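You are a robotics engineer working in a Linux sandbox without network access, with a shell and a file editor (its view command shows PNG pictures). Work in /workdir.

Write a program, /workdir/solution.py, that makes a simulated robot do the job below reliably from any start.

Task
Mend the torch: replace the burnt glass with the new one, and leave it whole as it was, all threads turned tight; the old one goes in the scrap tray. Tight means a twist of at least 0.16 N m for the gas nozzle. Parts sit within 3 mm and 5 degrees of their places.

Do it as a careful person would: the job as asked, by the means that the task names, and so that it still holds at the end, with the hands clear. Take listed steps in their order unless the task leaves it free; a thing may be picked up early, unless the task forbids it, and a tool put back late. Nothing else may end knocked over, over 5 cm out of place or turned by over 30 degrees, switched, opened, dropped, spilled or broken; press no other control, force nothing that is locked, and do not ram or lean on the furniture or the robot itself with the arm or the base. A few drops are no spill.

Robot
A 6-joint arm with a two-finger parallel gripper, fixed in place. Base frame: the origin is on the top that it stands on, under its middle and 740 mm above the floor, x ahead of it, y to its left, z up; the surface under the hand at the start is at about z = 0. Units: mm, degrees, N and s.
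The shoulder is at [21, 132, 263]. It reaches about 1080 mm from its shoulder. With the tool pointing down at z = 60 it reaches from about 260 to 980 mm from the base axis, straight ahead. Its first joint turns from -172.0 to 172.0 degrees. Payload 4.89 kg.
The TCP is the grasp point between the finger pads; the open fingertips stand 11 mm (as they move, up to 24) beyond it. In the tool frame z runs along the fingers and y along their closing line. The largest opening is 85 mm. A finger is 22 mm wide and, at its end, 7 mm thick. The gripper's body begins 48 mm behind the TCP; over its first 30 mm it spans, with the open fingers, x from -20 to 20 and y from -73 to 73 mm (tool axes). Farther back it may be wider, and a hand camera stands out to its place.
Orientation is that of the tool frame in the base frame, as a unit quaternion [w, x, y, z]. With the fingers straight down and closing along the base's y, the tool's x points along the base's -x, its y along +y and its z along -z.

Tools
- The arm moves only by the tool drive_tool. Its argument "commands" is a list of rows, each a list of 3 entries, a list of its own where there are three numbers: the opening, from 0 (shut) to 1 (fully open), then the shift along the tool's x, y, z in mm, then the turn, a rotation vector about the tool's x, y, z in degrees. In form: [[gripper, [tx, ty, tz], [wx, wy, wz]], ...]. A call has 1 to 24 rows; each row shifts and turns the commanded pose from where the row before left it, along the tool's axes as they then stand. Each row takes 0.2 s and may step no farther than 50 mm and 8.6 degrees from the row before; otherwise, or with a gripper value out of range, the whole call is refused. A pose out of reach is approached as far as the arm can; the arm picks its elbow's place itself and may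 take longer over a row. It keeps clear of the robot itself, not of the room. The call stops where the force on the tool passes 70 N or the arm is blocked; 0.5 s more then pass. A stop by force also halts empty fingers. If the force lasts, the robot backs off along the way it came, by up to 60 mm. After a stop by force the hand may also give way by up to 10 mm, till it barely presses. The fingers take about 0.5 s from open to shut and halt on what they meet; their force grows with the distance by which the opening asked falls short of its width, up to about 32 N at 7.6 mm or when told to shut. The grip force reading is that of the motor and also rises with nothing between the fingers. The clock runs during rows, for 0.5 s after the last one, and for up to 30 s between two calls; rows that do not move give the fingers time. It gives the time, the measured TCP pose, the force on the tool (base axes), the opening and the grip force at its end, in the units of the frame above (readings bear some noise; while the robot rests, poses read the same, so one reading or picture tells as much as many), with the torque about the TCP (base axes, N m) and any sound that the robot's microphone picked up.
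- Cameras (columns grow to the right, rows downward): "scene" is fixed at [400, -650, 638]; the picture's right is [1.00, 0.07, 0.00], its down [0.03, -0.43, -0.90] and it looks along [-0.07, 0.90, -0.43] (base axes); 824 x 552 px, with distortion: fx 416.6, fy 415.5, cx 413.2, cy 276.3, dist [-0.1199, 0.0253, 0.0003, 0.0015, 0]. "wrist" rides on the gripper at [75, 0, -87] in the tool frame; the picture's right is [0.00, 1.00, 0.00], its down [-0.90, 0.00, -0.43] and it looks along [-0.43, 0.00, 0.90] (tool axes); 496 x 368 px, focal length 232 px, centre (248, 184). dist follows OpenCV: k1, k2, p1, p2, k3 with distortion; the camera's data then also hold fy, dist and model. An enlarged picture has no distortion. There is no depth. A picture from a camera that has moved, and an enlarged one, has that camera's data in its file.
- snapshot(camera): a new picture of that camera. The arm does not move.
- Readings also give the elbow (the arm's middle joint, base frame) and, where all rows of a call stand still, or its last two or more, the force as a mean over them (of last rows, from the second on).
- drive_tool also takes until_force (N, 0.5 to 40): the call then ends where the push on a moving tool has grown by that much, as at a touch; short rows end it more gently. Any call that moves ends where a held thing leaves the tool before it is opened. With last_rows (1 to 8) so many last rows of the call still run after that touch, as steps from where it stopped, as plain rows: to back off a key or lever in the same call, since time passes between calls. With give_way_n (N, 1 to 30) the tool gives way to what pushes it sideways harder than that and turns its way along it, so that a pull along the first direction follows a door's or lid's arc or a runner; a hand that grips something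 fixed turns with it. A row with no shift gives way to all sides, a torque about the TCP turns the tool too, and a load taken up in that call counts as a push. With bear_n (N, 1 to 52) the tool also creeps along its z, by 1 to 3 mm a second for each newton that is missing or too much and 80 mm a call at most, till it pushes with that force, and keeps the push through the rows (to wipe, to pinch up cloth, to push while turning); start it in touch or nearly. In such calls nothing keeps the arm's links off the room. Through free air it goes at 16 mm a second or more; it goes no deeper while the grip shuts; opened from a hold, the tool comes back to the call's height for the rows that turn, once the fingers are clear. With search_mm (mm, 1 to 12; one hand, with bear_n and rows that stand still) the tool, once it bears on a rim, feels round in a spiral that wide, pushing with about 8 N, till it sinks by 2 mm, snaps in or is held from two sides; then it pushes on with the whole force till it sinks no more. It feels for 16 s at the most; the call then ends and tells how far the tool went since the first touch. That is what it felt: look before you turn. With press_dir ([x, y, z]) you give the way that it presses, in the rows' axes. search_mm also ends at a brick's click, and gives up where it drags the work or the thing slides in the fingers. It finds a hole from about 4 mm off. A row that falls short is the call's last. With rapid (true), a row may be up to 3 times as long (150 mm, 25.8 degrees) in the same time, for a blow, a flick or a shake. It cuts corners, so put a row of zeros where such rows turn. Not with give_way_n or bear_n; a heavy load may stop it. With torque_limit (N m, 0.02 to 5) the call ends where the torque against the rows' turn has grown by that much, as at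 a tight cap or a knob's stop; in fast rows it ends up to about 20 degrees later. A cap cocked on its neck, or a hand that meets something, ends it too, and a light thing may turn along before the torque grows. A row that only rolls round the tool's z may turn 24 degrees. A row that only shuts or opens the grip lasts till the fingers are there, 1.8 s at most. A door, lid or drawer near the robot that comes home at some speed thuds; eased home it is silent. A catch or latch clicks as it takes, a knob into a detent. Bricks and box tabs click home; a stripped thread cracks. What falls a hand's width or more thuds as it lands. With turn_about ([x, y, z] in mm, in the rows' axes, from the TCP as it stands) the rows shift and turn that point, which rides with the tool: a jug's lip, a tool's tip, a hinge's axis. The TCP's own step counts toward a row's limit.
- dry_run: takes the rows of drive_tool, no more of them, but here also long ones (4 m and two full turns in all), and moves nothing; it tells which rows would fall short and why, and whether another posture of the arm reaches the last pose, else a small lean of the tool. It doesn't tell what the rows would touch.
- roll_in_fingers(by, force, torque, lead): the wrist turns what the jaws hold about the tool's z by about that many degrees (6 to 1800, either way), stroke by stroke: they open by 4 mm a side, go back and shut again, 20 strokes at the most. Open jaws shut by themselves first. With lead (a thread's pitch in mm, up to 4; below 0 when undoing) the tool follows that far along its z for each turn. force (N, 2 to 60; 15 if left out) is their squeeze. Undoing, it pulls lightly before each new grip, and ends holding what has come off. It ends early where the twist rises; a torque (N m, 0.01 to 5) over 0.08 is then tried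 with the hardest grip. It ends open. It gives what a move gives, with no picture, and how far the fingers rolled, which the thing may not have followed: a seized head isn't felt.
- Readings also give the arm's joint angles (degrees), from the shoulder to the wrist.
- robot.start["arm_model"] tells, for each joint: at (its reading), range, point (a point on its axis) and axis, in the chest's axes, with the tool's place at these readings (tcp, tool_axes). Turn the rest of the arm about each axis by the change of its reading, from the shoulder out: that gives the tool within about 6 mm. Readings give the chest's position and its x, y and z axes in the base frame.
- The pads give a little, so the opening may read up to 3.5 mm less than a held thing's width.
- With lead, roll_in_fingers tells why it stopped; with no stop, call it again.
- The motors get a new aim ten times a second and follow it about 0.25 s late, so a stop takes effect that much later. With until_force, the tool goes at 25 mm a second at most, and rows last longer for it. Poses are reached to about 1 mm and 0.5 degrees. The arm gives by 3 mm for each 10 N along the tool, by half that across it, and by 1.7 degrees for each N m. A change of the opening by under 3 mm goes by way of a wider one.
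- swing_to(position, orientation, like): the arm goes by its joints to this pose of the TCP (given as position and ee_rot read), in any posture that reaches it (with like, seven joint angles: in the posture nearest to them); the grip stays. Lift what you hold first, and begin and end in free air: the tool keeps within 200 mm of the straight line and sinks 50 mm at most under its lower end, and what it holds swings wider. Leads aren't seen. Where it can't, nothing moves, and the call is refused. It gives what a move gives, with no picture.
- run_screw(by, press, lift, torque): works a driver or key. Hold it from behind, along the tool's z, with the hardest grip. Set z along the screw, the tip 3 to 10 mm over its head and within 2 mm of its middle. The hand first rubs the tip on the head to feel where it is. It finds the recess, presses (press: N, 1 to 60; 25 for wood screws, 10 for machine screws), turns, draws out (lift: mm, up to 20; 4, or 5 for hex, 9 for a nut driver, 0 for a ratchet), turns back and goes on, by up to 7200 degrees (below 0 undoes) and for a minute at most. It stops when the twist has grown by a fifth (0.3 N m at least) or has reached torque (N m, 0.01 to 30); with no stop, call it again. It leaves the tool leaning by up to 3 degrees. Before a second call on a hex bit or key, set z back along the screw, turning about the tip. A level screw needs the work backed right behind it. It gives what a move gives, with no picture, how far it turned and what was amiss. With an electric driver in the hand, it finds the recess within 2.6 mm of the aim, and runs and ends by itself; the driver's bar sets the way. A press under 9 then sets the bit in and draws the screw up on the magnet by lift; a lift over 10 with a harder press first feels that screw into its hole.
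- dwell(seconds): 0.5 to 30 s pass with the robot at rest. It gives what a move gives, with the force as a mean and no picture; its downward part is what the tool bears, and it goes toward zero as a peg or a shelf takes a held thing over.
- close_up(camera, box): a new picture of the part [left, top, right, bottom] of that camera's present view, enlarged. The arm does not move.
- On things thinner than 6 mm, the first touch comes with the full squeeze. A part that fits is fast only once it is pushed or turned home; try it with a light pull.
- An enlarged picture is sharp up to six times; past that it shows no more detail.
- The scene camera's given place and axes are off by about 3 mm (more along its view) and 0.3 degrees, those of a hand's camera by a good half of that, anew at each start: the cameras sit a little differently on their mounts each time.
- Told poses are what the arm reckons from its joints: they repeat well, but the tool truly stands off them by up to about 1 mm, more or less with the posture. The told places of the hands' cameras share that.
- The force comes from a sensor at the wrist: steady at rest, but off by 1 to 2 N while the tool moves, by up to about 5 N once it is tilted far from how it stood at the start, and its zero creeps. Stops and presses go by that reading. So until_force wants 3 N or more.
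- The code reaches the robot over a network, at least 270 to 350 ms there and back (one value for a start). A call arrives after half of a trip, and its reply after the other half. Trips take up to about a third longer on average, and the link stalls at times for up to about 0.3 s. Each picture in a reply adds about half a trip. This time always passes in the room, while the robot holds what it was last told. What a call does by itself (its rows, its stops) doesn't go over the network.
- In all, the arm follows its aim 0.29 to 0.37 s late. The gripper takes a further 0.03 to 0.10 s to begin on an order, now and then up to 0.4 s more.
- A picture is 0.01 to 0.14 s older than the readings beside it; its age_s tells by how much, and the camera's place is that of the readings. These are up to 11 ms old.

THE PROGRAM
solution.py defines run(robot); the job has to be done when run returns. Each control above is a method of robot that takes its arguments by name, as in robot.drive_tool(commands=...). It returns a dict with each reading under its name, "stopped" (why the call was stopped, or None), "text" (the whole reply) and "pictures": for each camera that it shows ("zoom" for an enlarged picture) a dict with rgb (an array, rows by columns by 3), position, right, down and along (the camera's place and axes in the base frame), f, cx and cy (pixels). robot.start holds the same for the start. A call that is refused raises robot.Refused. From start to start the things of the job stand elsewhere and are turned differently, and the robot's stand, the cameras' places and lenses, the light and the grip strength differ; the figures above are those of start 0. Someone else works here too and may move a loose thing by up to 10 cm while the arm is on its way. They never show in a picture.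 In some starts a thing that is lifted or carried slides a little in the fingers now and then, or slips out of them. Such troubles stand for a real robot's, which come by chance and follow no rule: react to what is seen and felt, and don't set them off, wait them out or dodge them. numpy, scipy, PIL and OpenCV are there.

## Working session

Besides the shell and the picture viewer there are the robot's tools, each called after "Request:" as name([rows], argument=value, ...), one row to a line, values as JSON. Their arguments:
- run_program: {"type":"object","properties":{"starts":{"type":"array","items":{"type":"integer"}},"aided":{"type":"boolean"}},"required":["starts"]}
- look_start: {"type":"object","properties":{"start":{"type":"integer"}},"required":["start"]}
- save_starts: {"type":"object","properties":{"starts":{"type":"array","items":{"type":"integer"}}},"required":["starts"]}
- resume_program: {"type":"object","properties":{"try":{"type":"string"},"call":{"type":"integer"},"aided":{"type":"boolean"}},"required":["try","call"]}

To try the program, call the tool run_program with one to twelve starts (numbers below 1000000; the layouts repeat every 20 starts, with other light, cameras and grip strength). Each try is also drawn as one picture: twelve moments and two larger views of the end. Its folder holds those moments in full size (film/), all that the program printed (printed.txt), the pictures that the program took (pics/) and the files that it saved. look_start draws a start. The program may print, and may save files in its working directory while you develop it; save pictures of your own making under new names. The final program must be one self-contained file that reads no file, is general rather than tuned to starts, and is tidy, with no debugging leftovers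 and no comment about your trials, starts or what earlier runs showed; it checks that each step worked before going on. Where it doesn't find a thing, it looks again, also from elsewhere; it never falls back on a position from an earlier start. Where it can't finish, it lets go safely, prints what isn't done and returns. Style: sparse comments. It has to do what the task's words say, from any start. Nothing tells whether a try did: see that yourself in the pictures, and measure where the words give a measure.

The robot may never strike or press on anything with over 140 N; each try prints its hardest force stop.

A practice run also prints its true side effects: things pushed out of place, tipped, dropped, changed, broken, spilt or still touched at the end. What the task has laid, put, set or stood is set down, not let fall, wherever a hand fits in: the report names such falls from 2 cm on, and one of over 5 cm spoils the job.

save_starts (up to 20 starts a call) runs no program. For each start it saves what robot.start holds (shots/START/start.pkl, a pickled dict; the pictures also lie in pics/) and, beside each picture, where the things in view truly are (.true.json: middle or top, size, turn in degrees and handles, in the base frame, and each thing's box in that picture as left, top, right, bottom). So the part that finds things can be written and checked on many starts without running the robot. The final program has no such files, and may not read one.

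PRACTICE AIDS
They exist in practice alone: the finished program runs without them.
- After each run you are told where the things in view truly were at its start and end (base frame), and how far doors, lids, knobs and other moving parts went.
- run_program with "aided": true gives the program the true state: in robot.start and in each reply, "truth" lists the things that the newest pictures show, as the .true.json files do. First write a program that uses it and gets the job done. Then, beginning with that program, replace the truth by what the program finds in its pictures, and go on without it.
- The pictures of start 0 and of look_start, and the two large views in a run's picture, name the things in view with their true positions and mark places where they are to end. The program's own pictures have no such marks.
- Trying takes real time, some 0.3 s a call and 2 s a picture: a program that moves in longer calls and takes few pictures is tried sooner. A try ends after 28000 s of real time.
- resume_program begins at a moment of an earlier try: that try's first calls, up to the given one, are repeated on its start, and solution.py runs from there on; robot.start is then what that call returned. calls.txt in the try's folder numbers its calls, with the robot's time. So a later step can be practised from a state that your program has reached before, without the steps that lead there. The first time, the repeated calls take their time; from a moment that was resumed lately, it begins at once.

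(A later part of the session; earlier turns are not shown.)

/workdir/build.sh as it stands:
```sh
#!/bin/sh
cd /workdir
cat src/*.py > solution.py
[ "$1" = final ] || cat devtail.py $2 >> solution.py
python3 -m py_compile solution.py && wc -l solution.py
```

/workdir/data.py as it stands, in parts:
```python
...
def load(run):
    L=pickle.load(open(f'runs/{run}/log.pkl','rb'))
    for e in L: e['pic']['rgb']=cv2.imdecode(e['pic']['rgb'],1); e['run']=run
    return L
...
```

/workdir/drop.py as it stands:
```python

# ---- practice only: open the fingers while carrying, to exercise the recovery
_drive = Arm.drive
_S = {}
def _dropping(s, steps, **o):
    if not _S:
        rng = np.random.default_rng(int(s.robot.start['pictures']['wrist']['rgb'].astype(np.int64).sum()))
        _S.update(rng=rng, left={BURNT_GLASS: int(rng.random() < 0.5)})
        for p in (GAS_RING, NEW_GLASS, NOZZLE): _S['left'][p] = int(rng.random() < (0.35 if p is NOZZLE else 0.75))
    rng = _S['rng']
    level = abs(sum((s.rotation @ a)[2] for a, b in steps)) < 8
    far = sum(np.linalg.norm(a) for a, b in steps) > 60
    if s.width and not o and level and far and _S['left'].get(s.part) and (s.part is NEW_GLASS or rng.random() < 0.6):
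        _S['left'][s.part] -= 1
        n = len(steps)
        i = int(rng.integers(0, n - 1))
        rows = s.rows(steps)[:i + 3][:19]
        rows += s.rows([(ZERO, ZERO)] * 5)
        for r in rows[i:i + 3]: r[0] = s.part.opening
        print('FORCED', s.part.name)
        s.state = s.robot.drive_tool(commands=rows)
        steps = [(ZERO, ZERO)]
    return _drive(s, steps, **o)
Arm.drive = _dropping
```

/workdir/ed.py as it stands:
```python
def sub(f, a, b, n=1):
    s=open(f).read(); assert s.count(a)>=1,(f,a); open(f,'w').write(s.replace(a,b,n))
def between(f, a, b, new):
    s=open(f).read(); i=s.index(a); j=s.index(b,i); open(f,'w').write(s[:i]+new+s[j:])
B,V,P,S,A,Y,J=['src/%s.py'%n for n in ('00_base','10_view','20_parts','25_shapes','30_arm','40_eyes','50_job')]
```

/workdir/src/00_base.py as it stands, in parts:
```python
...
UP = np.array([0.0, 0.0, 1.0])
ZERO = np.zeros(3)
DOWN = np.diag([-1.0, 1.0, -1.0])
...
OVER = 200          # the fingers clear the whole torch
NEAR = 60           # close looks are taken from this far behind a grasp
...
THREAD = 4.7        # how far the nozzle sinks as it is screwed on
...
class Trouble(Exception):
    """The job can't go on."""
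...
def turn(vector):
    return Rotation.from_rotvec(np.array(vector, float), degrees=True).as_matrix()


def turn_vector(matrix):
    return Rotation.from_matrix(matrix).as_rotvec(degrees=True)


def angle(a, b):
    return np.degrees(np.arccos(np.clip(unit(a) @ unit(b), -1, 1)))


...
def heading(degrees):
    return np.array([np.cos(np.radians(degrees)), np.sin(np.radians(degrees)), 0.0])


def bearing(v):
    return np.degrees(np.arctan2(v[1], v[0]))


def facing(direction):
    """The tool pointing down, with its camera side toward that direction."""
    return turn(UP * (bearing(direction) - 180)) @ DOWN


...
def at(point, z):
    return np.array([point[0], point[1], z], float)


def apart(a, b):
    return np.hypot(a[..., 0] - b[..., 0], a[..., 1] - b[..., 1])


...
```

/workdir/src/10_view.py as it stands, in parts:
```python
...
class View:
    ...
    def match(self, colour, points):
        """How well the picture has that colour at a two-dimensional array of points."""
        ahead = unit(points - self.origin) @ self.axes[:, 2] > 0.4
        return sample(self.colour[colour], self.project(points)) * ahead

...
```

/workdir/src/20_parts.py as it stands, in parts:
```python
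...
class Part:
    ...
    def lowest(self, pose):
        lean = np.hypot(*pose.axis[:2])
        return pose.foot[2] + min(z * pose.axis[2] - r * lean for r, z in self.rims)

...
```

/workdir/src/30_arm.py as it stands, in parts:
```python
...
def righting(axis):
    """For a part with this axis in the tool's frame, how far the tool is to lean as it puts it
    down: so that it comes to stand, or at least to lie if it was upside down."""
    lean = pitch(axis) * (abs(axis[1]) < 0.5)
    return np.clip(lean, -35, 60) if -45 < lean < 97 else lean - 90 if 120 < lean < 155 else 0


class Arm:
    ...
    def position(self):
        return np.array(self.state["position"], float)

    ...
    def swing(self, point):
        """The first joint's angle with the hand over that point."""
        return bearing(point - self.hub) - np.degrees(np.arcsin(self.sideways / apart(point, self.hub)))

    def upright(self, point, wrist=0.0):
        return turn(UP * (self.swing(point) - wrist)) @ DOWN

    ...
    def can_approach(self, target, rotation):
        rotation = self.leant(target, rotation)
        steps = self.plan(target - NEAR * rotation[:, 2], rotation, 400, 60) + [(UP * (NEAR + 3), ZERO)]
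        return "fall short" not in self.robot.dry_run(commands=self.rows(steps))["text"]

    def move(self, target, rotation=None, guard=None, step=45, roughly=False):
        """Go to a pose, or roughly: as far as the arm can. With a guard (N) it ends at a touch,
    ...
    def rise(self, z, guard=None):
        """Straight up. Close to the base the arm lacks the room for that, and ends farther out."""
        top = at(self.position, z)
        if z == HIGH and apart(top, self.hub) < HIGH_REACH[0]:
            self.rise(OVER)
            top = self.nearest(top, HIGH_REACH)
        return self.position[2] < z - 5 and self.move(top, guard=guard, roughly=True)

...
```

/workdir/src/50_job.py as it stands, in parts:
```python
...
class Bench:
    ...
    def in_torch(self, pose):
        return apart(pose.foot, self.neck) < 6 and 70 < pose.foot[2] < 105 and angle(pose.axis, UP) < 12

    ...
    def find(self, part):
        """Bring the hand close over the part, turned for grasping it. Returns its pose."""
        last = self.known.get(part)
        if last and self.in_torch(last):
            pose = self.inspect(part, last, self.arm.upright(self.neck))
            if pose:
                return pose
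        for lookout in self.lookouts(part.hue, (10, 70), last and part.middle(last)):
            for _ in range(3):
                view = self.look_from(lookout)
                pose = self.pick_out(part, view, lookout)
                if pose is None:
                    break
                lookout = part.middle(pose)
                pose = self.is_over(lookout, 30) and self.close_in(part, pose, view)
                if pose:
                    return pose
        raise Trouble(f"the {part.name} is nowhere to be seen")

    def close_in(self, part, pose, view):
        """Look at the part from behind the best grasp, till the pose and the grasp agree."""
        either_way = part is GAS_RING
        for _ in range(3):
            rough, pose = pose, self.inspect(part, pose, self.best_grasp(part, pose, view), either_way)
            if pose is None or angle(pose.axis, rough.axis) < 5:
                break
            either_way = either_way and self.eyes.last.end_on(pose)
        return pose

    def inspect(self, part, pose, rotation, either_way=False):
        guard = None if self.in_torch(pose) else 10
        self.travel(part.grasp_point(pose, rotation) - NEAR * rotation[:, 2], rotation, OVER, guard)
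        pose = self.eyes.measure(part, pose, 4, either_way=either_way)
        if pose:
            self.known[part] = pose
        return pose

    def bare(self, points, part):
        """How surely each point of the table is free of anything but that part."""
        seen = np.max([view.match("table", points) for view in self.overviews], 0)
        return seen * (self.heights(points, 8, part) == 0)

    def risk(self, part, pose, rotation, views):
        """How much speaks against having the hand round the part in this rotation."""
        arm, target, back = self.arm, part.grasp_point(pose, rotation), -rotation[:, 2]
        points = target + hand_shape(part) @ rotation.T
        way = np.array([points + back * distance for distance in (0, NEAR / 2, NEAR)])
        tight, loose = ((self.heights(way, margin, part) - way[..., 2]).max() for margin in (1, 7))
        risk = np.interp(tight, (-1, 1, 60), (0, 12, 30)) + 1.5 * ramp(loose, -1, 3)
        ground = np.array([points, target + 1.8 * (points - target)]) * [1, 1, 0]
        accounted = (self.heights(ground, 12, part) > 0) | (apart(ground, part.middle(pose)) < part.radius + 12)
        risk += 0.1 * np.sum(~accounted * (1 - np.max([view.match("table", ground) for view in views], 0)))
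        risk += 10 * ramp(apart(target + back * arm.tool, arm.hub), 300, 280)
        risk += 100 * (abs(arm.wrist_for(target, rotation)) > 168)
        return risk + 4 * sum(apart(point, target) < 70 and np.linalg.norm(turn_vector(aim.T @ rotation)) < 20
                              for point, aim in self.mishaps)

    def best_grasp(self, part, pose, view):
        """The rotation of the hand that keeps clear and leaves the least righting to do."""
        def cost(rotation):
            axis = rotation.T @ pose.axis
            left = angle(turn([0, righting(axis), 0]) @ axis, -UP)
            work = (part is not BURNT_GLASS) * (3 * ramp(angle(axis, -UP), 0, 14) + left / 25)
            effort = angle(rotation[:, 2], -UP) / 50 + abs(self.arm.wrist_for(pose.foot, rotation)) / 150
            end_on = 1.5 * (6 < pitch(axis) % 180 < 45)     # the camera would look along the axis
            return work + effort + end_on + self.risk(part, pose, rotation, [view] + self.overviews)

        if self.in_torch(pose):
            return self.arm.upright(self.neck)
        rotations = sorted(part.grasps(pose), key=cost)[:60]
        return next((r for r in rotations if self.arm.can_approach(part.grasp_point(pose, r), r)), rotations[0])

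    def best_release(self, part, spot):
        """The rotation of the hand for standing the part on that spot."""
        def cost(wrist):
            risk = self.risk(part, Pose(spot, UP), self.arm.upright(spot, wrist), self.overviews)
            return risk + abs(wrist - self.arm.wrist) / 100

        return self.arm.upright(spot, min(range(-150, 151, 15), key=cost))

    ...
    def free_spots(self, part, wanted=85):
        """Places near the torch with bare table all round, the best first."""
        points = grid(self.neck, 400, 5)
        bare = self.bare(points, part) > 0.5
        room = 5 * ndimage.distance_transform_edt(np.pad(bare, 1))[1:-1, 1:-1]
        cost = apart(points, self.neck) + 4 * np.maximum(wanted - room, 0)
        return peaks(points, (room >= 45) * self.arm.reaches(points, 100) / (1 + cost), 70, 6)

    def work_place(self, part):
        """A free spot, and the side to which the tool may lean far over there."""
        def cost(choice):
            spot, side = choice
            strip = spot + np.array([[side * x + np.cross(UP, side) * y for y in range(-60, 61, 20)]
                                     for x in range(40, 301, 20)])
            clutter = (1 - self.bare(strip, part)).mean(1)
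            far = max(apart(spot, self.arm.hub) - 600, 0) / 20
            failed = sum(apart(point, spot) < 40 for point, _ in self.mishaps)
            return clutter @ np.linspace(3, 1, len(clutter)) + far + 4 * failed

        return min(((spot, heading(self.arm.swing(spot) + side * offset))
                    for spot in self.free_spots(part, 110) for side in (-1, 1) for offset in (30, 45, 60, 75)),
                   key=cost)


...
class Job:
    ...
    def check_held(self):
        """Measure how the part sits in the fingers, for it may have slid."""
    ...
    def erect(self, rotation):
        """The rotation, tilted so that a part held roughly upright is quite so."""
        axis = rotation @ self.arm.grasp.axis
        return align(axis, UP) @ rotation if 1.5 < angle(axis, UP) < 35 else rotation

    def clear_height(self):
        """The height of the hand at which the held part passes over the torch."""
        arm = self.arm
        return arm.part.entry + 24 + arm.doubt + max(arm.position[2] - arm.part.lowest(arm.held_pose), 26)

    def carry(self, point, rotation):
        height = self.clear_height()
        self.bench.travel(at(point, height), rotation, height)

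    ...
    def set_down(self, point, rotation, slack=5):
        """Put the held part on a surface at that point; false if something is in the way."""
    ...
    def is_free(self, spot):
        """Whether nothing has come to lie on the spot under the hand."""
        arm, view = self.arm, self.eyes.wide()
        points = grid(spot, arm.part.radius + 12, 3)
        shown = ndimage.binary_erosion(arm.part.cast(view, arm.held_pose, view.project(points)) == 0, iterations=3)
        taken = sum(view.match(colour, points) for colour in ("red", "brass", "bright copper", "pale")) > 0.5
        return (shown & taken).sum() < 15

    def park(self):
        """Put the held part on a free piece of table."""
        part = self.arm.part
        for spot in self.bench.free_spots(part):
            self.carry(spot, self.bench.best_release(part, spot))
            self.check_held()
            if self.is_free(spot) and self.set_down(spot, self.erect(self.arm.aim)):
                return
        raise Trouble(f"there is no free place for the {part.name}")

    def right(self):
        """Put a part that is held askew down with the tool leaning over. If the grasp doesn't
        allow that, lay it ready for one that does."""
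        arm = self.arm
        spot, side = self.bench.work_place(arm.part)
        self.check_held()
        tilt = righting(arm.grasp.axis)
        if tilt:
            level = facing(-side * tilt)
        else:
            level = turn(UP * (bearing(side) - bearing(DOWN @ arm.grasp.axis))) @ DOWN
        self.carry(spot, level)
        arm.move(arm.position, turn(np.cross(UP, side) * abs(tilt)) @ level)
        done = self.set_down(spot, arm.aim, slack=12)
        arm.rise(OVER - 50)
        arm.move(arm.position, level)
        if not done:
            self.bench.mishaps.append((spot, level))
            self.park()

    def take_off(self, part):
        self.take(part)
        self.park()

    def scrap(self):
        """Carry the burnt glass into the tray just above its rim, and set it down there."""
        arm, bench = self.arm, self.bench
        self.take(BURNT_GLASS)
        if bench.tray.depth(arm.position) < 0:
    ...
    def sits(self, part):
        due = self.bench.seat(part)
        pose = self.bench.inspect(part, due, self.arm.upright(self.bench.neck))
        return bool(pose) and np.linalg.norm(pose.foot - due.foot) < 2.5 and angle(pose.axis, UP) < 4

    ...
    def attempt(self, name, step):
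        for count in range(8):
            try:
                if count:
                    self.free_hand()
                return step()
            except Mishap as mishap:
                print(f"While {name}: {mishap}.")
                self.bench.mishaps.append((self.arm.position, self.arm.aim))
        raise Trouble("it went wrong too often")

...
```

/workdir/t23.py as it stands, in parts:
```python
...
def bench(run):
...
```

View /workdir/v/a.png

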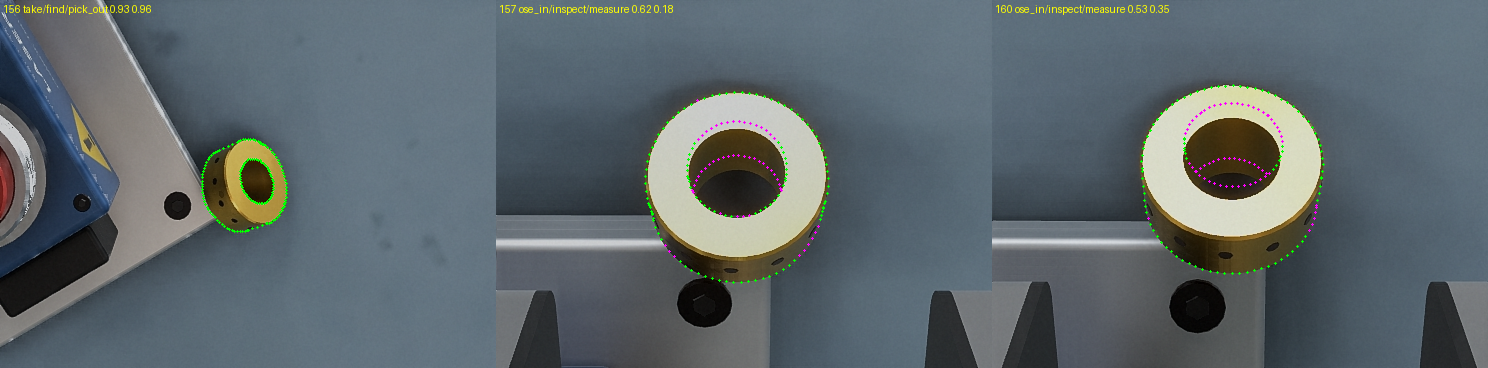

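```bash
cd /workdir && grep '^\(145\|146\|147\|153\|157\) ' runs/031_start95/log.txt | cut -c1-420; tail -5 runs/031_start95/log.txt | cut -c1-300; python3 - <<'EOF'
import pickle
s=pickle.load(open('shots/15/start.pkl','rb')); print(s['joint angles'],s['position'],s['elbow']); m=s['arm_model']; print({k:v for k,v in m.items()})
EOF
ls runs/031_start95/film
```

```text
145 314.8 carry/travel/travel/move 12  [5.0, -490.1, 142.5] j7 -29.9 F [1.1, 0.2, -0.1] Tz 0.0 w 29.2  
146 316.2 fit_in/take/right/move 9  [5.3, -490.2, 142.6] j7 -27.8 F [1.5, 1.1, -1.3] Tz 0.05 w 29.2 {'out of reach, approached as far as the arm can': "row 2 (row 2: the arm would meet the robot's body; short by 0.0 mm and 7.0 degrees)"} 
147 317.4 take/right/set_down/move 8  [5.3, -490.2, 142.7] j7 -27.8 F [1.2, 0.7, -0.8] Tz 0.04 w 29.2 {'out of reach, approached as far as the arm can': "row 1 (row 1: the arm would meet the robot's body; short by 12.0 mm and 7.0 degrees)"} 
153 324.5 carry/travel/travel/move 9  [5.3, -490.2, 142.7] j7 -27.8 F [1.1, 1.0, -0.8] Tz 0.04 w 29.2 {'out of reach, approached as far as the arm can': "row 1 (row 1: the arm would meet the robot's body; short by 27.0 mm and 2.0 degrees)"} 
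157 328.2 free_hand/park/set_down/move 10  [5.3, -490.2, 142.7] j7 -27.8 F [1.0, 1.3, -0.8] Tz 0.03 w 29.2 {'out of reach, approached as far as the arm can': "row 1 (row 1: the arm would meet the robot's body; short by 25.0 mm and 2.0 degrees)"} 
272 455.0 _run_module_as_main/_run_code/withdraw/move 24 {'until_force': 4} [5.3, -490.2, 142.7] j7 -27.8 F [0.9, 1.7, -0.4] Tz 0.03 w 29.2 {'out of reach, approached as far as the arm can': "row 1 (row 1: the arm would meet the robot's body; short by 3.0 mm and 0.0 degrees)"} 
273 456.2 _run_module_as_main/_run_code/withdraw/move 24 {'until_force': 4} [5.3, -490.2, 142.7] j7 -27.8 F [0.8, 1.6, -0.5] Tz 0.02 w 29.2 {'out of reach, approached as far as the arm can': "row 1 (row 1: the arm would meet the robot's body; short by 3.0 mm and 0.0 degrees)"} 
274 457.3 _run_module_as_main/_run_code/withdraw/move 24 {'until_force': 4} [5.3, -490.2, 142.7] j7 -27.8 F [0.9, 1.6, -0.5] Tz 0.02 w 29.2 {'out of reach, approached as far as the arm can': "row 1 (row 1: the arm would meet the robot's body; short by 3.0 mm and 0.0 degrees)"} 
275 458.5 _run_module_as_main/_run_code/withdraw/move 24 {'until_force': 4} [5.3, -490.2, 142.7] j7 -27.8 F [0.8, 1.4, -0.5] Tz 0.03 w 29.2 {'out of reach, approached as far as the arm can': "row 1 (row 1: the arm would meet the robot's body; short by 3.0 mm and 0.0 degrees)"} 
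276 459.7 _run_module_as_main/_run_code/withdraw/move 24 {'until_force': 4} [5.3, -490.2, 142.7] j7 -27.8 F [0.8, 1.5, -0.6] Tz 0.01 w 29.2 {'out of reach, approached as far as the arm can': "row 1 (row 1: the arm would meet the robot's body; short by 3.0 mm and 0.0 degrees)"} 
[-123.8, 48.7, 0.0, 21.1, 69.8, 90.0, -123.8] [-266.0, -728.8, 437.0] [-112.1, -269.1, 543.0]
{'at': [-123.79, 48.71, 0.0, 21.07, 69.79, 89.98, -123.8], 'range': [[-170.0, 170.0], [-95.0, 112.0], [0.0, 0.0], [2.0, 164.0], [-66.0, 273.0], [-170.0, 170.0], [-175.0, 175.0]], 'point': [[60.0, 0.0, 0.0], [174.7, -76.7, 0.0], [174.7, -76.7, 0.0], [-111.8, -269.3, 280.5], [-316.3, -575.0, 416.0], [-210.8, -645.6, 416.0], [-266.4, -728.8, 316.0]], 'axis': [[0.0, 0.0, 1.0], [0.8311, -0.5561, 0.0], [0.0, 0.0, 0.0], [0.8311, -0.5561, 0.0], [-0.8311, 0.5561, 0.0], [0.5561, 0.8311, -0.0002], [0.0001, -0.0004, -1.0]], 'slides': [False, False, False, False, False, False, False], 'tcp': [-266.4, -728.8, 174.0], 'tool_axes': [[-1.0, -0.0003, -0.0001], [-0.0003, 1.0, -0.0004], [0.0001, -0.0004, -1.0]]}
00_0s.png
01_33s.png
02_55s.png
03_90s.png
04_116s.png
05_146s.png
06_172s.png
07_215s.png
08_260s.png
09_323s.png
10_380s.png
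11_460s.png
```

```bash
cd /workdir && cat > t32.py <<'EOF'
import glob,re,numpy as np,collections
D=collections.defaultdict(list); F=[]
for f in sorted(glob.glob('runs/0[23][0-9]_start*/log.txt')):
    last=None;tag=''
    for l in open(f):
        if 'close_up' in l: tag=l.split()[-1].split('/'); tag='pick_out' if 'pick_out' in tag else 'held' if 'check_held' in tag else 'close'; first=True
        m=re.match(r'\s+fit (\d+) (.*?) \[(.*?)\] lean (\S+) e (\S+) a (\S+) \(\[(.*?)\], (\d+)\)',l)
        if m:
            p=np.array(m[3].split(),float); t=np.array(m[7].split(','),float); e,a=float(m[5]),float(m[6])
            d=np.hypot(*(p-t)[:2])
            if d<3 and first: D[m[2],tag].append((a,e,f[5:16],m[1]))
            if d>25 and e>0.66 and tag=='pick_out': F.append((e,a,m[2],f[5:16],m[1]))
            first=False
for k,v in sorted(D.items()):
    v.sort(); print(k,len(v),[(a,e) for a,e,_,_ in v[:7]])
print(sorted(F,reverse=True)[:25])
EOF
python3 t32.py
```

```text
('brass gas ring', 'close') 646 [(0.18, 0.75), (0.18, 0.78), (0.18, 0.78), (0.18, 0.81), (0.18, 0.83), (0.18, 0.84), (0.19, 0.81)]
('brass gas ring', 'held') 260 [(0.8, 0.64), (0.87, 0.51), (0.88, 0.68), (0.89, 0.76), (0.9, 0.44), (0.9, 0.59), (0.91, 0.67)]
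('brass gas ring', 'pick_out') 149 [(0.26, 0.76), (0.54, 0.17), (0.69, 0.58), (0.82, 0.44), (0.83, 0.54), (0.84, 0.63), (0.84, 0.83)]
('burnt glass', 'close') 230 [(0.54, 0.74), (0.63, 0.6), (0.63, 0.76), (0.63, 0.77), (0.63, 0.94), (0.65, 0.91), (0.65, 0.96)]
('burnt glass', 'held') 82 [(0.61, 0.68), (0.67, 0.84), (0.7, 0.85), (0.7, 0.85), (0.7, 0.86), (0.71, 0.77), (0.72, 0.79)]
('burnt glass', 'pick_out') 77 [(0.09, 0.1), (0.25, 0.39), (0.26, 0.38), (0.26, 0.4), (0.26, 0.42), (0.28, 0.31), (0.28, 0.36)]
('gas nozzle', 'close') 1081 [(0.7, 0.7), (0.72, 0.75), (0.73, 0.78), (0.73, 0.79), (0.74, 0.7), (0.74, 0.77), (0.75, 0.78)]
('gas nozzle', 'held') 260 [(0.07, 0.11), (0.1, 0.09), (0.12, 0.11), (0.14, 0.13), (0.15, 0.13), (0.18, 0.14), (0.22, 0.1)]
('gas nozzle', 'pick_out') 235 [(0.62, 0.75), (0.68, 0.78), (0.69, 0.88), (0.7, 0.91), (0.72, 0.87), (0.72, 0.91), (0.73, 0.77)]
('new glass', 'close') 458 [(0.7, 0.7), (0.72, 0.69), (0.73, 0.7), (0.78, 0.72), (0.78, 0.72), (0.78, 0.78), (0.79, 0.66)]
('new glass', 'held') 233 [(0.8, 0.78), (0.85, 0.85), (0.86, 0.83), (0.87, 0.64), (0.88, 0.67), (0.88, 0.87), (0.89, 0.64)]
('new glass', 'pick_out') 204 [(0.77, 0.8), (0.79, 0.83), (0.79, 0.84), (0.8, 0.86), (0.82, 0.86), (0.83, 0.86), (0.84, 0.89)]
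[(1.0, 0.99, 'burnt glass', '031_start91', '85'), (0.99, 0.09, 'burnt glass', '030_start70', '71'), (0.99, 0.03, 'burnt glass', '021_start22', '54'), (0.98, 0.03, 'burnt glass', '030_start70', '52'), (0.98, 0.01, 'burnt glass', '028_start54', '152'), (0.98, 0.0, 'burnt glass', '028_start54', '123'), (0.97, 0.05, 'burnt glass', '028_start71', '35'), (0.97, 0.0, 'burnt glass', '028_start54', '86'), (0.97, 0.0, 'burnt glass', '028_start54', '80'), (0.97, 0.0, 'burnt glass', '028_start54', '53'), (0.97, 0.0, 'burnt glass', '028_start54', '42'), (0.97, 0.0, 'burnt glass', '028_start54', '158'), (0.97, 0.0, 'burnt glass', '028_start54', '112'), (0.96, 0.05, 'burnt glass', '031_start91', '78'), (0.95, 0.06, 'burnt glass', '030_start70', '63'), (0.95, 0.01, 'burnt glass', '030_start70', '45'), (0.94, 0.01, 'burnt glass', '021_start22', '36'), (0.93, 0.01, 'burnt glass', '028_start54', '190'), (0.93, 0.01, 'burnt glass', '021_start22', '39'), (0.9, 0.03, 'burnt glass', '030_start70', '96'), (0.9, 0.01, 'burnt glass', '021_start22', '47'), (0.89, 0.01, 'burnt glass', '021_start22', '31'), (0.87, 0.01, 'burnt glass', '030_start70', '82'), (0.84, 0.98, 'brass gas ring', '029_start70', '51'), (0.83, 0.01, 'burnt glass', '021_start22', '28')]
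```

View /workdir/runs/031_start95/film/09_323s.png

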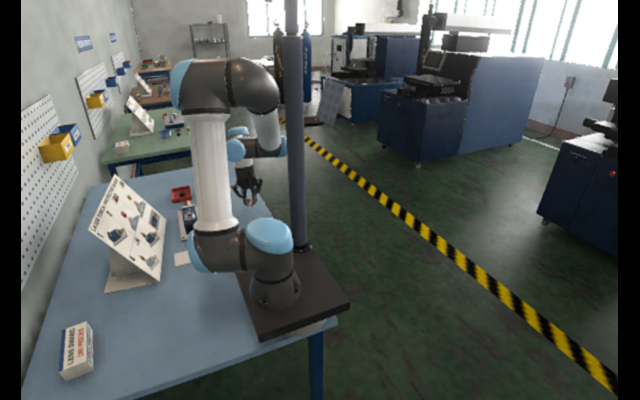

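```bash
cd /workdir && sed -i "s/if d<3 and first:/if d<3 and first and '031_start91' not in f:/" t32.py && python3 t32.py | head -3; grep -l "robot's body" runs/*/log.txt | tr '\n' ' '; grep -h "robot's body" runs/0[0-2]*/log.txt | cut -c1-260 | head
```

```text
('brass gas ring', 'close') 627 [(0.79, 0.39), (0.79, 0.63), (0.8, 0.46), (0.82, 0.23), (0.84, 0.3), (0.85, 0.6), (0.86, 0.57)]
('brass gas ring', 'held') 259 [(0.8, 0.64), (0.87, 0.51), (0.88, 0.68), (0.89, 0.76), (0.9, 0.44), (0.9, 0.59), (0.91, 0.67)]
('brass gas ring', 'pick_out') 128 [(0.54, 0.17), (0.82, 0.44), (0.83, 0.54), (0.84, 0.63), (0.84, 0.83), (0.85, 0.3), (0.87, 0.35)]
runs/015_start15/log.txt runs/016_start16/log.txt runs/016_start7/log.txt runs/019_start14/log.txt runs/019_start36/log.txt runs/019_start4/log.txt runs/028_start59/log.txt runs/029_start79/log.txt runs/030_start79/log.txt runs/030_start81/log.txt runs/031_start95/log.txt 174 319.3 find/inspect/travel/move 6  [297.2, -225.4, 221.5] j7 -0.5 F [0.0, 0.9, 0.2] Tz -0.04 w 46.4 {'out of reach, approached as far as the arm can': "row 5 (row 5: the arm would meet the robot's body; short by 22.0 mm and 6.0 degrees)"} 
175 320.4 find/inspect/travel/move 2  [296.7, -225.4, 221.3] j7 -0.6 F [0.1, 0.1, -0.3] Tz -0.01 w 46.4 {'out of reach, approached as far as the arm can': "row 1 (row 1: the arm would meet the robot's body; short by 23.0 mm and 6.0 degrees)"} 
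176 321.6 find/inspect/travel/move 2  [296.7, -225.4, 221.2] j7 -0.6 F [0.5, 0.6, -0.5] Tz -0.05 w 46.4 {'out of reach, approached as far as the arm can': "row 1 (row 1: the arm would meet the robot's body; short by 22.0 mm and 6.0 degrees)"} 
177 322.8 find/inspect/travel/move 2  [296.7, -225.4, 221.2] j7 -0.6 F [0.8, 0.4, -0.4] Tz -0.06 w 46.4 {'out of reach, approached as far as the arm can': "row 1 (row 1: the arm would meet the robot's body; short by 22.0 mm and 6.0 degrees)"} 
178 324.0 find/inspect/travel/move 2  [296.7, -225.4, 221.3] j7 -0.6 F [1.0, 0.7, -0.3] Tz -0.07 w 46.4 {'out of reach, approached as far as the arm can': "row 1 (row 1: the arm would meet the robot's body; short by 22.0 mm and 6.0 degrees)"} 
179 325.2 find/inspect/travel/move 2  [296.7, -225.4, 221.2] j7 -0.6 F [0.6, 0.8, -0.4] Tz -0.06 w 46.4 {'out of reach, approached as far as the arm can': "row 1 (row 1: the arm would meet the robot's body; short by 22.0 mm and 6.0 degrees)"} 
116 235.8 close_in/inspect/travel/move 4  [303.6, 162.1, 97.9] j7 6.8 F [0.0, -0.8, 0.2] Tz 0.02 w 46.8 {'out of reach, approached as far as the arm can': "row 3 (row 3: the arm would meet the robot's body; short by 3.0 mm and 0.0 degrees)"} 
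118 237.8 fit_in/take/pick/move 2  [303.8, 162.0, 97.9] j7 6.8 F [0.1, -0.3, -0.1] Tz 0.03 w 46.8 {'out of reach, approached as far as the arm can': "row 1 (row 1: the arm would meet the robot's body; short by 17.0 mm and 0.0 degrees)"} 
119 239.1 fit_in/take/pick/move 2  [303.8, 162.0, 97.9] j7 6.8 F [0.3, -0.5, 0.2] Tz 0.03 w 46.8 {'out of reach, approached as far as the arm can': "row 1 (row 1: the arm would meet the robot's body; short by 17.0 mm and 0.0 degrees)"} 
120 240.3 fit_in/take/pick/move 2  [303.8, 162.0, 97.9] j7 6.8 F [0.2, -0.4, 0.1] Tz 0.03 w 46.8 {'out of reach, approached as far as the arm can': "row 1 (row 1: the arm would meet the robot's body; short by 17.0 mm and 0.0 degrees)"} 
```

```bash
cd /workdir && cat > e4.py <<'EOF'
from ed import *
sub(A,'rotation, 400, 60) + [(UP * (NEAR + 3), ZERO)]','rotation, 100, 30)[:23] + [(UP * (NEAR + 3), ZERO)]')
sub(J,'''        if last and self.in_torch(last):
            pose = self.inspect(part, last, self.arm.upright(self.neck))
            if pose:
                return pose
''','''        pose = last and self.in_torch(last) and self.inspect_torch(part, last)
        if pose:
            return pose
''')
sub(J,'''            if pose is None or angle(pose.axis, rough.axis) < 5:
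                break
''','''            if pose is None:
                self.note_mishap()
            if pose is None or angle(pose.axis, rough.axis) < 5:
                break
''')
sub(J,'''    def bare(self, points, part):''','''    def inspect_torch(self, part, pose):
        """Look for the part on the torch's neck, from a second side if need be."""
        for rotation in self.torch_grasps()[:2]:
            seen = self.inspect(part, pose, rotation)
            if seen:
                return seen

    def torch_grasps(self):
        rotations = [self.arm.upright(self.neck, wrist) for wrist in (0, 60, -60)]
        return sorted(rotations, key=lambda rotation: self.failures(at(self.neck, 0), rotation))

    def note_mishap(self):
        self.mishaps.append((self.arm.position, self.arm.aim))

    def failures(self, point, rotation):
        """How often it has gone wrong with the hand in about that pose."""
        return sum(apart(place, point) < 70 and np.linalg.norm(turn_vector(aim.T @ rotation)) < 20
                   for place, aim in self.mishaps)

    def bare(self, points, part):''')
sub(J,'self.failures(at(self.neck, 0), rotation)','self.failures(self.neck, rotation)')
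sub(J,'''        return risk + 4 * sum(apart(point, target) < 70 and np.linalg.norm(turn_vector(aim.T @ rotation)) < 20
                              for point, aim in self.mishaps)
''','''        return risk + 4 * self.failures(target, rotation)
''')
sub(J,'''            return self.arm.upright(self.neck)
        rotations = sorted''','''            return self.torch_grasps()[0]
        rotations = sorted''')
sub(J,'''        pose = self.bench.inspect(part, due, self.arm.upright(self.bench.neck))
''','''        pose = self.bench.inspect_torch(part, due)
''')
sub(J,'''                self.bench.mishaps.append((self.arm.position, self.arm.aim))
''','''                self.bench.note_mishap()
''')
sub(J,'''    def work_place(self, part):
        """A free spot, and the side to which the tool may lean far over there."""''','''    def work_places(self, part):
        """Free spots, each with a side to which the tool may lean far over there, the best first."""''')
sub(J,'''            failed = sum(apart(point, spot) < 40 for point, _ in self.mishaps)
''','''            failed = sum(apart(place, spot) < 40 for place, _ in self.mishaps)
''')
sub(J,'''        return min(((spot, heading(self.arm.swing(spot) + side * offset))
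                    for spot in self.free_spots(part, 110) for side in (-1, 1) for offset in (30, 45, 60, 75)),
                   key=cost)
''','''        return sorted(((spot, heading(self.arm.swing(spot) + offset)) for spot in self.free_spots(part, 110)
                       for offset in (-30, -45, -60, -75, 30, 45, 60, 75)), key=cost)
''')
between(J,'    def clear_height','    def carry','''    def clear_height(self):
        """The height of the hand at which the held part passes over the torch, and the fingers
        would pass over the part if it fell back onto the neck."""
        arm, part = self.arm, self.arm.part
        hanging = arm.doubt + max(arm.position[2] - part.lowest(arm.held_pose), 26)
        return max(part.entry + 24 + hanging, part.seat + THREAD + part.height + 26)

''')
between(J,'    def park(self)','    def take_off','''    def park(self):
        """Put the held part on a free piece of table."""
        arm, part = self.arm, self.arm.part
        for spot in self.bench.free_spots(part):
            rotation = self.bench.best_release(part, spot)
            if arm.can_approach(spot + UP * part.grip, rotation):
                self.carry(spot, rotation)
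                self.check_held()
                if self.is_free(spot) and self.set_down(spot, self.erect(arm.aim)):
                    return
        raise Trouble(f"there is no free place for the {part.name}")

    def right(self):
        """Put a part that is held askew down with the tool leaning over. If the grasp doesn't
        allow that, lay it ready for one that does."""
        arm = self.arm
        self.check_held()
        tilt = righting(arm.grasp.axis)
        for spot, side in self.bench.work_places(arm.part):
            if tilt:
                level = facing(-side * tilt)
            else:
                level = turn(UP * (bearing(side) - bearing(DOWN @ arm.grasp.axis))) @ DOWN
            leaning = turn(np.cross(UP, side) * abs(tilt)) @ level
            if all(arm.can_approach(spot + UP * z, leaning) for z in (20, self.clear_height())):
                break
        else:
            raise Trouble(f"there is no room to right the {arm.part.name}")
        self.carry(spot, level)
        arm.move(arm.position, leaning)
        done = self.set_down(spot, leaning, slack=12)
        arm.rise(OVER - 50)
        arm.move(arm.position, level)
        if not done:
            self.bench.note_mishap()
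            self.park()

''')
EOF
python3 e4.py && ./build.sh dev drop.py && grep -n "work_place\|def travel" src/*.py && sed -n '/def travel/,/def settle/p' src/30_arm.py
```

```text
1461 solution.py
src/30_arm.py:159:    def travel(self, target, rotation, height, guard=None):
src/50_job.py:103:    def travel(self, target, rotation, height, guard=None):
src/50_job.py:307:    def work_places(self, part):
src/50_job.py:449:        for spot, side in self.bench.work_places(arm.part):
    def travel(self, target, rotation, height, guard=None):
        """Up to a clear height, across, and down again, the last with that guard."""
        height = max(height, target[2])
        if apart(self.position, target) > 15 or angle(self.rotation[:, 0], rotation[:, 0]) > 15:
            self.rise(height)
            self.move(at(target, height), rotation, roughly=True)
        if np.linalg.norm(self.position - target) > 3 or rotation is not self.aim:
            if self.move(target, rotation, guard, roughly=True):
                raise Mishap("something is in the way of the hand")

    def settle(self, target, rotation, within, point=ZERO):
```

Request:
run_program(starts=[95,91,94,98,99,100,101,102,103,105,115,119], aided=true)

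```text
start 95: the program ran to its end; ended at 618 s after 289 calls; force stops 0; side effects: none; picture: runs/032_start95/film.png
truly, at the start (base frame, mm): new glass middle [278.0, -259.0, 9.0], turned 49.0 degrees; gas nozzle middle [255.0, -570.0, 116.0], turned -90.0 degrees; scrap top [278.0, -924.0, 4.0], turned -91.0 degrees; swab carton middle [640.0, -80.0, 23.0], turned -83.0 degrees; leaflet middle [480.0, -515.0, 133.0], turned -95.0 degrees
truly, at the end (base frame, mm): gas nozzle middle [255.0, -570.0, 116.0], turned -68.0 degrees; burnt glass middle [276.0, -921.0, 13.0], turned -92.0 degrees; scrap top [278.0, -924.0, 4.0], turned -91.0 degrees; leaflet middle [480.0, -515.0, 133.0], turned -95.0 degrees
FORCED new glass
While fitting the new glass: the new glass slipped out of the fingers.
FORCED brass gas ring
While fitting the gas ring: the brass gas ring slipped out of the fingers.
The torch is mended.
calls 289 pics 75 real 720

start 91: the program ran to its end; ended at 608 s after 278 calls; force stops 0; side effects: lh ring on the floor; picture: runs/032_start91/film.png
truly, at the start (base frame, mm): new glass middle [884.0, -181.0, 9.0], turned 162.0 degrees; gas nozzle middle [630.0, -255.0, 116.0], turned 180.0 degrees; scrap top [321.0, -288.0, 4.0], turned -179.0 degrees
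truly, at the end (base frame, mm): new glass middle [630.0, -255.0, 91.0], turned 128.0 degrees; brass gas ring middle [240.0, 88.0, -725.0], turned -1.0 degrees; gas nozzle middle [630.0, -400.0, 36.0], turned -160.0 degrees; burnt glass middle [321.0, -290.0, 13.0], turned 174.0 degrees; scrap top [322.0, -288.0, 4.0], turned -179.0 degrees
FORCED burnt glass
While putting the burnt glass in the scrap tray: the burnt glass slipped out of the fingers.
While putting the burnt glass in the scrap tray: the burnt glass slipped in the fingers.
While putting the burnt glass in the scrap tray: the burnt glass slipped out of the fingers.
FORCED new glass
While fitting the new glass: the new glass slipped out of the fingers.
FORCED brass gas ring
While fitting the gas ring: the brass gas ring slipped out of the fingers.
Gave up fitting the gas ring: the brass gas ring is nowhere to be seen.
Not done: fitting the gas ring; screwing the gas nozzle tight.
calls 278 pics 111 real 689

start 94: the program ran to its end; ended at 777 s after 362 calls; force stops 0; side effects: none; picture: runs/032_start94/film.png
truly, at the start (base frame, mm): new glass middle [257.0, 295.0, 9.0], turned -49.0 degrees; gas nozzle middle [370.0, 155.0, 116.0], turned 0.0 degrees; scrap top [660.0, 85.0, 4.0], turned -31.0 degrees; scrap tray middle [660.0, 85.0, 13.0], turned -31.0 degrees
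truly, at the end (base frame, mm): gas nozzle middle [370.0, 155.0, 116.0], turned -92.0 degrees; burnt glass middle [659.0, 85.0, 13.0], turned -8.0 degrees; scrap top [660.0, 85.0, 4.0], turned -31.0 degrees; scrap tray middle [660.0, 85.0, 13.0], turned -31.0 degrees; leaflet middle [455.0, 518.0, 133.0], turned 12.0 degrees
FORCED gas nozzle
While taking off the gas nozzle: the gas nozzle slipped out of the fingers.
FORCED new glass
While fitting the new glass: the new glass slipped out of the fingers.
FORCED brass gas ring
While fitting the gas ring: the brass gas ring slipped out of the fingers.
The torch is mended.
calls 362 pics 99 real 838

start 98: the program ran to its end; ended at 573 s after 261 calls; force stops 0; side effects: none; picture: runs/032_start98/film.png
truly, at the start (base frame, mm): new glass middle [505.0, 80.0, 9.0], turned -111.0 degrees; gas nozzle middle [570.0, 205.0, 116.0], turned 0.0 degrees; scrap top [915.0, 293.0, 4.0], turned 7.0 degrees; leaflet middle [570.0, 514.0, 133.0], turned 1.0 degrees
truly, at the end (base frame, mm): gas nozzle middle [570.0, 205.0, 116.0], turned 24.0 degrees; burnt glass middle [904.0, 289.0, 13.0], turned -4.0 degrees; scrap top [915.0, 293.0, 4.0], turned 7.0 degrees; leaflet middle [570.0, 514.0, 133.0], turned 1.0 degrees
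FORCED burnt glass
While putting the burnt glass in the scrap tray: the burnt glass slipped out of the fingers.
FORCED new glass
While fitting the new glass: the new glass slipped out of the fingers.
The torch is mended.
calls 261 pics 71 real 656

start 99: the program ran to its end; ended at 612 s after 290 calls; force stops 0; side effects: none; picture: runs/032_start99/film.png
truly, at the start (base frame, mm): new glass middle [181.0, -888.0, 9.0], turned 41.0 degrees; gas nozzle middle [245.0, -630.0, 116.0], turned 90.0 degrees; scrap top [292.0, -303.0, 4.0], turned 104.0 degrees
truly, at the end (base frame, mm): gas nozzle middle [245.0, -630.0, 116.0], turned 115.0 degrees; burnt glass middle [293.0, -304.0, 13.0], turned 102.0 degrees; scrap top [292.0, -303.0, 4.0], turned 104.0 degrees; leaflet middle [-102.0, -505.0, 133.0], turned 72.0 degrees
FORCED brass gas ring
While taking off the gas ring: the brass gas ring slipped out of the fingers.
FORCED new glass
While fitting the new glass: the new glass slipped out of the fingers.
The torch is mended.
calls 290 pics 74 real 691

start 100: the program ran to its end; ended at 617 s after 294 calls; force stops 0; side effects: none; picture: runs/032_start100/film.png
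truly, at the start (base frame, mm): new glass middle [322.0, 162.0, 9.0], turned -28.0 degrees; gas nozzle middle [570.0, 205.0, 116.0], turned 0.0 degrees; scrap top [928.0, 248.0, 4.0], turned -28.0 degrees
truly, at the end (base frame, mm): gas nozzle middle [570.0, 205.0, 116.0], turned 136.0 degrees; burnt glass middle [917.0, 245.0, 13.0], turned -1.0 degrees; scrap top [928.0, 248.0, 4.0], turned -28.0 degrees; leaflet middle [577.0, 426.0, 133.0], turned 0.0 degrees
FORCED new glass
While fitting the new glass: the new glass slipped out of the fingers.
FORCED gas nozzle
While screwing the gas nozzle tight: the gas nozzle slipped out of the fingers.
The torch is mended.
calls 294 pics 75 real 708

start 101: the program ran to its end; ended at 519 s after 249 calls; force stops 0; side effects: none; picture: runs/032_start101/film.png
truly, at the start (base frame, mm): new glass middle [367.0, 184.0, 9.0], turned -123.0 degrees; gas nozzle middle [470.0, 205.0, 116.0], turned 0.0 degrees; scrap top [786.0, 230.0, 4.0], turned -27.0 degrees; scrap tray middle [786.0, 230.0, 13.0], turned -27.0 degrees
truly, at the end (base frame, mm): gas nozzle middle [470.0, 205.0, 116.0], turned 27.0 degrees; burnt glass middle [784.0, 231.0, 19.0], turned 98.0 degrees; scrap top [786.0, 230.0, 4.0], turned -27.0 degrees; leaflet middle [410.0, 539.0, 133.0], turned -11.0 degrees; scrap tray middle [786.0, 230.0, 13.0], turned -27.0 degrees
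FORCED burnt glass
While putting the burnt glass in the scrap tray: the burnt glass slipped out of the fingers.
While putting the burnt glass in the scrap tray: the burnt glass isn't between the fingers.
The torch is mended.
calls 249 pics 64 real 638

start 102: the program ran to its end; ended at 1102 s after 516 calls; force stops 0; side effects: none; picture: runs/032_start102/film.png
truly, at the start (base frame, mm): new glass middle [625.0, 66.0, 9.0], turned -172.0 degrees; gas nozzle middle [470.0, 205.0, 116.0], turned 0.0 degrees; scrap top [774.0, 171.0, 4.0], turned -17.0 degrees; leaflet middle [372.0, 504.0, 133.0], turned -12.0 degrees
truly, at the end (base frame, mm): gas nozzle middle [470.0, 205.0, 116.0], turned 24.0 degrees; burnt glass middle [774.0, 171.0, 13.0], turned -7.0 degrees; scrap top [774.0, 171.0, 4.0], turned -17.0 degrees; leaflet middle [372.0, 506.0, 133.0], turned -11.0 degrees; scrap tray middle [774.0, 171.0, 13.0], turned -17.0 degrees
While fitting the new glass: the new glass slipped out of the fingers.
FORCED new glass
While fitting the new glass: the new glass slipped out of the fingers.
While fitting the new glass: the new glass isn't between the fingers.
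While fitting the new glass: the new glass slipped out of the fingers.
FORCED brass gas ring
While fitting the gas ring: the brass gas ring slipped out of the fingers.
While fitting the gas ring: the brass gas ring slipped out of the fingers.
While fitting the gas ring: the brass gas ring slipped out of the fingers.
The torch is mended.
calls 516 pics 139 real 1107

start 103: the program ran to its end; ended at 491 s after 223 calls; force stops 0; side effects: lh glass on the floor; picture: runs/032_start103/film.png
truly, at the start (base frame, mm): new glass middle [545.0, 105.0, 9.0], turned 9.0 degrees; gas nozzle middle [520.0, 205.0, 116.0], turned 0.0 degrees; scrap top [844.0, 222.0, 4.0], turned -13.0 degrees
truly, at the end (base frame, mm): brass gas ring middle [640.0, 60.0, 9.0], turned 167.0 degrees; gas nozzle middle [455.0, 60.0, 36.0], turned 4.0 degrees; burnt glass middle [844.0, 223.0, 13.0], turned -3.0 degrees; scrap top [844.0, 222.0, 4.0], turned -13.0 degrees; swab carton middle [30.0, 590.0, 23.0], turned 7.0 degrees; leaflet middle [508.0, 490.0, 133.0], turned 18.0 degrees
FORCED brass gas ring
While taking off the gas ring: the brass gas ring slipped out of the fingers.
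FORCED new glass
While fitting the new glass: the new glass slipped out of the fingers.
Gave up fitting the new glass: the new glass is nowhere to be seen.
Not done: fitting the new glass; fitting the gas ring; screwing the gas nozzle tight.
calls 223 pics 66 real 526

start 105: the program ran to its end; ended at 756 s after 358 calls; force stops 0; side effects: none; picture: runs/032_start105/film.png
truly, at the start (base frame, mm): new glass middle [484.0, 0.0, 9.0], turned -106.0 degrees; gas nozzle middle [470.0, 155.0, 116.0], turned 0.0 degrees; scrap top [746.0, 335.0, 4.0], turned 0.0 degrees
truly, at the end (base frame, mm): gas nozzle middle [470.0, 155.0, 116.0], turned 86.0 degrees; burnt glass middle [746.0, 335.0, 13.0], turned 13.0 degrees; scrap top [746.0, 335.0, 4.0], turned 0.0 degrees; leaflet middle [372.0, 431.0, 133.0], turned 7.0 degrees
FORCED gas nozzle
While taking off the gas nozzle: the gas nozzle slipped out of the fingers.
While fitting the new glass: the new glass slipped out of the fingers.
While fitting the new glass: the new glass isn't between the fingers.
FORCED brass gas ring
While fitting the gas ring: the brass gas ring slipped out of the fingers.
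While screwing the gas nozzle tight: the gas nozzle slipped out of the fingers.
The torch is mended.
calls 358 pics 96 real 842

start 115: the program ran to its end; ended at 844 s after 382 calls; force stops 0; side effects: none; picture: runs/032_start115/film.png
truly, at the start (base frame, mm): new glass middle [278.0, -259.0, 9.0], turned 49.0 degrees; gas nozzle middle [255.0, -570.0, 116.0], turned -90.0 degrees; scrap top [278.0, -924.0, 4.0], turned -91.0 degrees; swab carton middle [640.0, -80.0, 23.0], turned -83.0 degrees; leaflet middle [480.0, -515.0, 133.0], turned -95.0 degrees
truly, at the end (base frame, mm): gas nozzle middle [255.0, -570.0, 116.0], turned 175.0 degrees; burnt glass middle [276.0, -925.0, 13.0], turned -74.0 degrees; scrap top [278.0, -924.0, 4.0], turned -91.0 degrees; leaflet middle [480.0, -515.0, 133.0], turned -95.0 degrees
FORCED gas nozzle
While taking off the gas nozzle: the gas nozzle slipped out of the fingers.
FORCED brass gas ring
While taking off the gas ring: the brass gas ring slipped out of the fingers.
FORCED burnt glass
While putting the burnt glass in the scrap tray: the burnt glass slipped out of the fingers.
FORCED new glass
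While fitting the new glass: the new glass slipped out of the fingers.
The torch is mended.
calls 382 pics 117 real 902

start 119: the program ran to its end; ended at 939 s after 445 calls; force stops 0; side effects: none; picture: runs/032_start119/film.png
truly, at the start (base frame, mm): new glass middle [181.0, -888.0, 9.0], turned 41.0 degrees; gas nozzle middle [245.0, -630.0, 116.0], turned 90.0 degrees; scrap top [292.0, -303.0, 4.0], turned 104.0 degrees; scrap tray middle [292.0, -303.0, 13.0], turned 104.0 degrees
truly, at the end (base frame, mm): gas nozzle middle [245.0, -630.0, 116.0], turned 44.0 degrees; burnt glass middle [293.0, -304.0, 13.0], turned 104.0 degrees; scrap top [292.0, -303.0, 4.0], turned 104.0 degrees; leaflet middle [-102.0, -505.0, 133.0], turned 72.0 degrees
FORCED gas nozzle
While taking off the gas nozzle: the gas nozzle slipped out of the fingers.
FORCED burnt glass
While putting the burnt glass in the scrap tray: the burnt glass slipped out of the fingers.
While fitting the new glass: the new glass isn't between the fingers.
FORCED new glass
While fitting the new glass: the new glass slipped out of the fingers.
While fitting the new glass: the new glass slipped out of the fingers.
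FORCED brass gas ring
While fitting the gas ring: the brass gas ring slipped out of the fingers.
The torch is mended.
calls 445 pics 115 real 956
```

```bash
cd /workdir && ls runs | tail -3 && cat > t33.py <<'EOF'
import glob,re,numpy as np
for f in sorted(glob.glob('runs/03[0-2]_start*/log.txt')):
    L=open(f).read().split('\n')
    for i,l in enumerate(L):
        if 'close_up' in l and 'pick/measure' in l and i+2<len(L) and 'close_on' not in L[i+2]:
            prev=[x for x in L[:i] if x.startswith('    fit')][-1]
            print(f[5:17],'|',prev.strip()[:120]); print(' '*12,'|',L[i+1].strip()[:120])
EOF
python3 t33.py
```

```text
032_start95
032_start98
032_start99
030_start81/ | fit 50 new glass [206.39 198.04   9.25] lean 178.3 e 0.77 a 0.87 ([206.0, 198.0, 9.0], 180)
             | fit 51 new glass [208.95 193.65   6.22] lean 1.3 e 0.68 a 0.90 ([206.0, 198.0, 9.0], 180)
030_start82/ | fit 55 new glass [610.79  90.97  11.84] lean 177.6 e 0.74 a 0.88 ([612.0, 91.0, 9.0], 0)
             | fit 56 new glass [611.23  91.06   9.24] lean 0.2 e 0.00 a 0.00 ([548.0, 88.0, 9.0], 0)
031_start91/ | fit 127 new glass [537.54 -19.4    9.11] lean 0.1 e 0.92 a 0.94 ([538.0, -20.0, 9.0], 0)
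             | fit 128 new glass [537.54 -19.4    9.11] lean 0.1 e 0.00 a 0.00 ([541.0, -96.0, 9.0], 0)
031_start93/ | fit 26 brass gas ring [ 404.69 -187.47    8.06] lean 178.6 e 0.85 a 0.93 ([404.0, -186.0, 9.0], 180)
             | fit 27 brass gas ring [ 404.69 -187.47    8.06] lean 178.6 e 0.00 a 0.00 ([475.0, -147.0, 9.0], 180)
032_start101 | fit 32 burnt glass [763.11 226.99  18.9 ] lean 88.9 e 0.69 a 0.71 ([763.0, 227.0, 19.0], 90)
             | fit 33 burnt glass [764.62 234.21  10.84] lean 88.8 e 0.60 a 0.66 ([763.0, 227.0, 19.0], 90)
032_start102 | fit 43 new glass [563.04 132.28   9.14] lean 0.4 e 0.71 a 0.74 ([563.0, 131.0, 9.0], 0)
             | fit 44 new glass [563.04 132.28   9.14] lean 0.4 e 0.00 a 0.00 ([608.0, 58.0, 9.0], 0)
032_start105 | fit 48 new glass [488.61  32.05   9.  ] lean 0.1 e 0.92 a 0.91 ([489.0, 32.0, 9.0], 0)
             | fit 49 new glass [488.61  32.05   9.  ] lean 0.1 e 0.00 a 0.00 ([414.0, -3.0, 9.0], 0)
032_start119 | fit 52 new glass [ 182.61 -887.42    8.6 ] lean 0.3 e 0.87 a 0.89 ([181.0, -888.0, 9.0], 0)
             | fit 53 new glass [ 182.61 -887.42    8.6 ] lean 0.3 e 0.00 a 0.00 ([126.0, -902.0, 9.0], 0)
```

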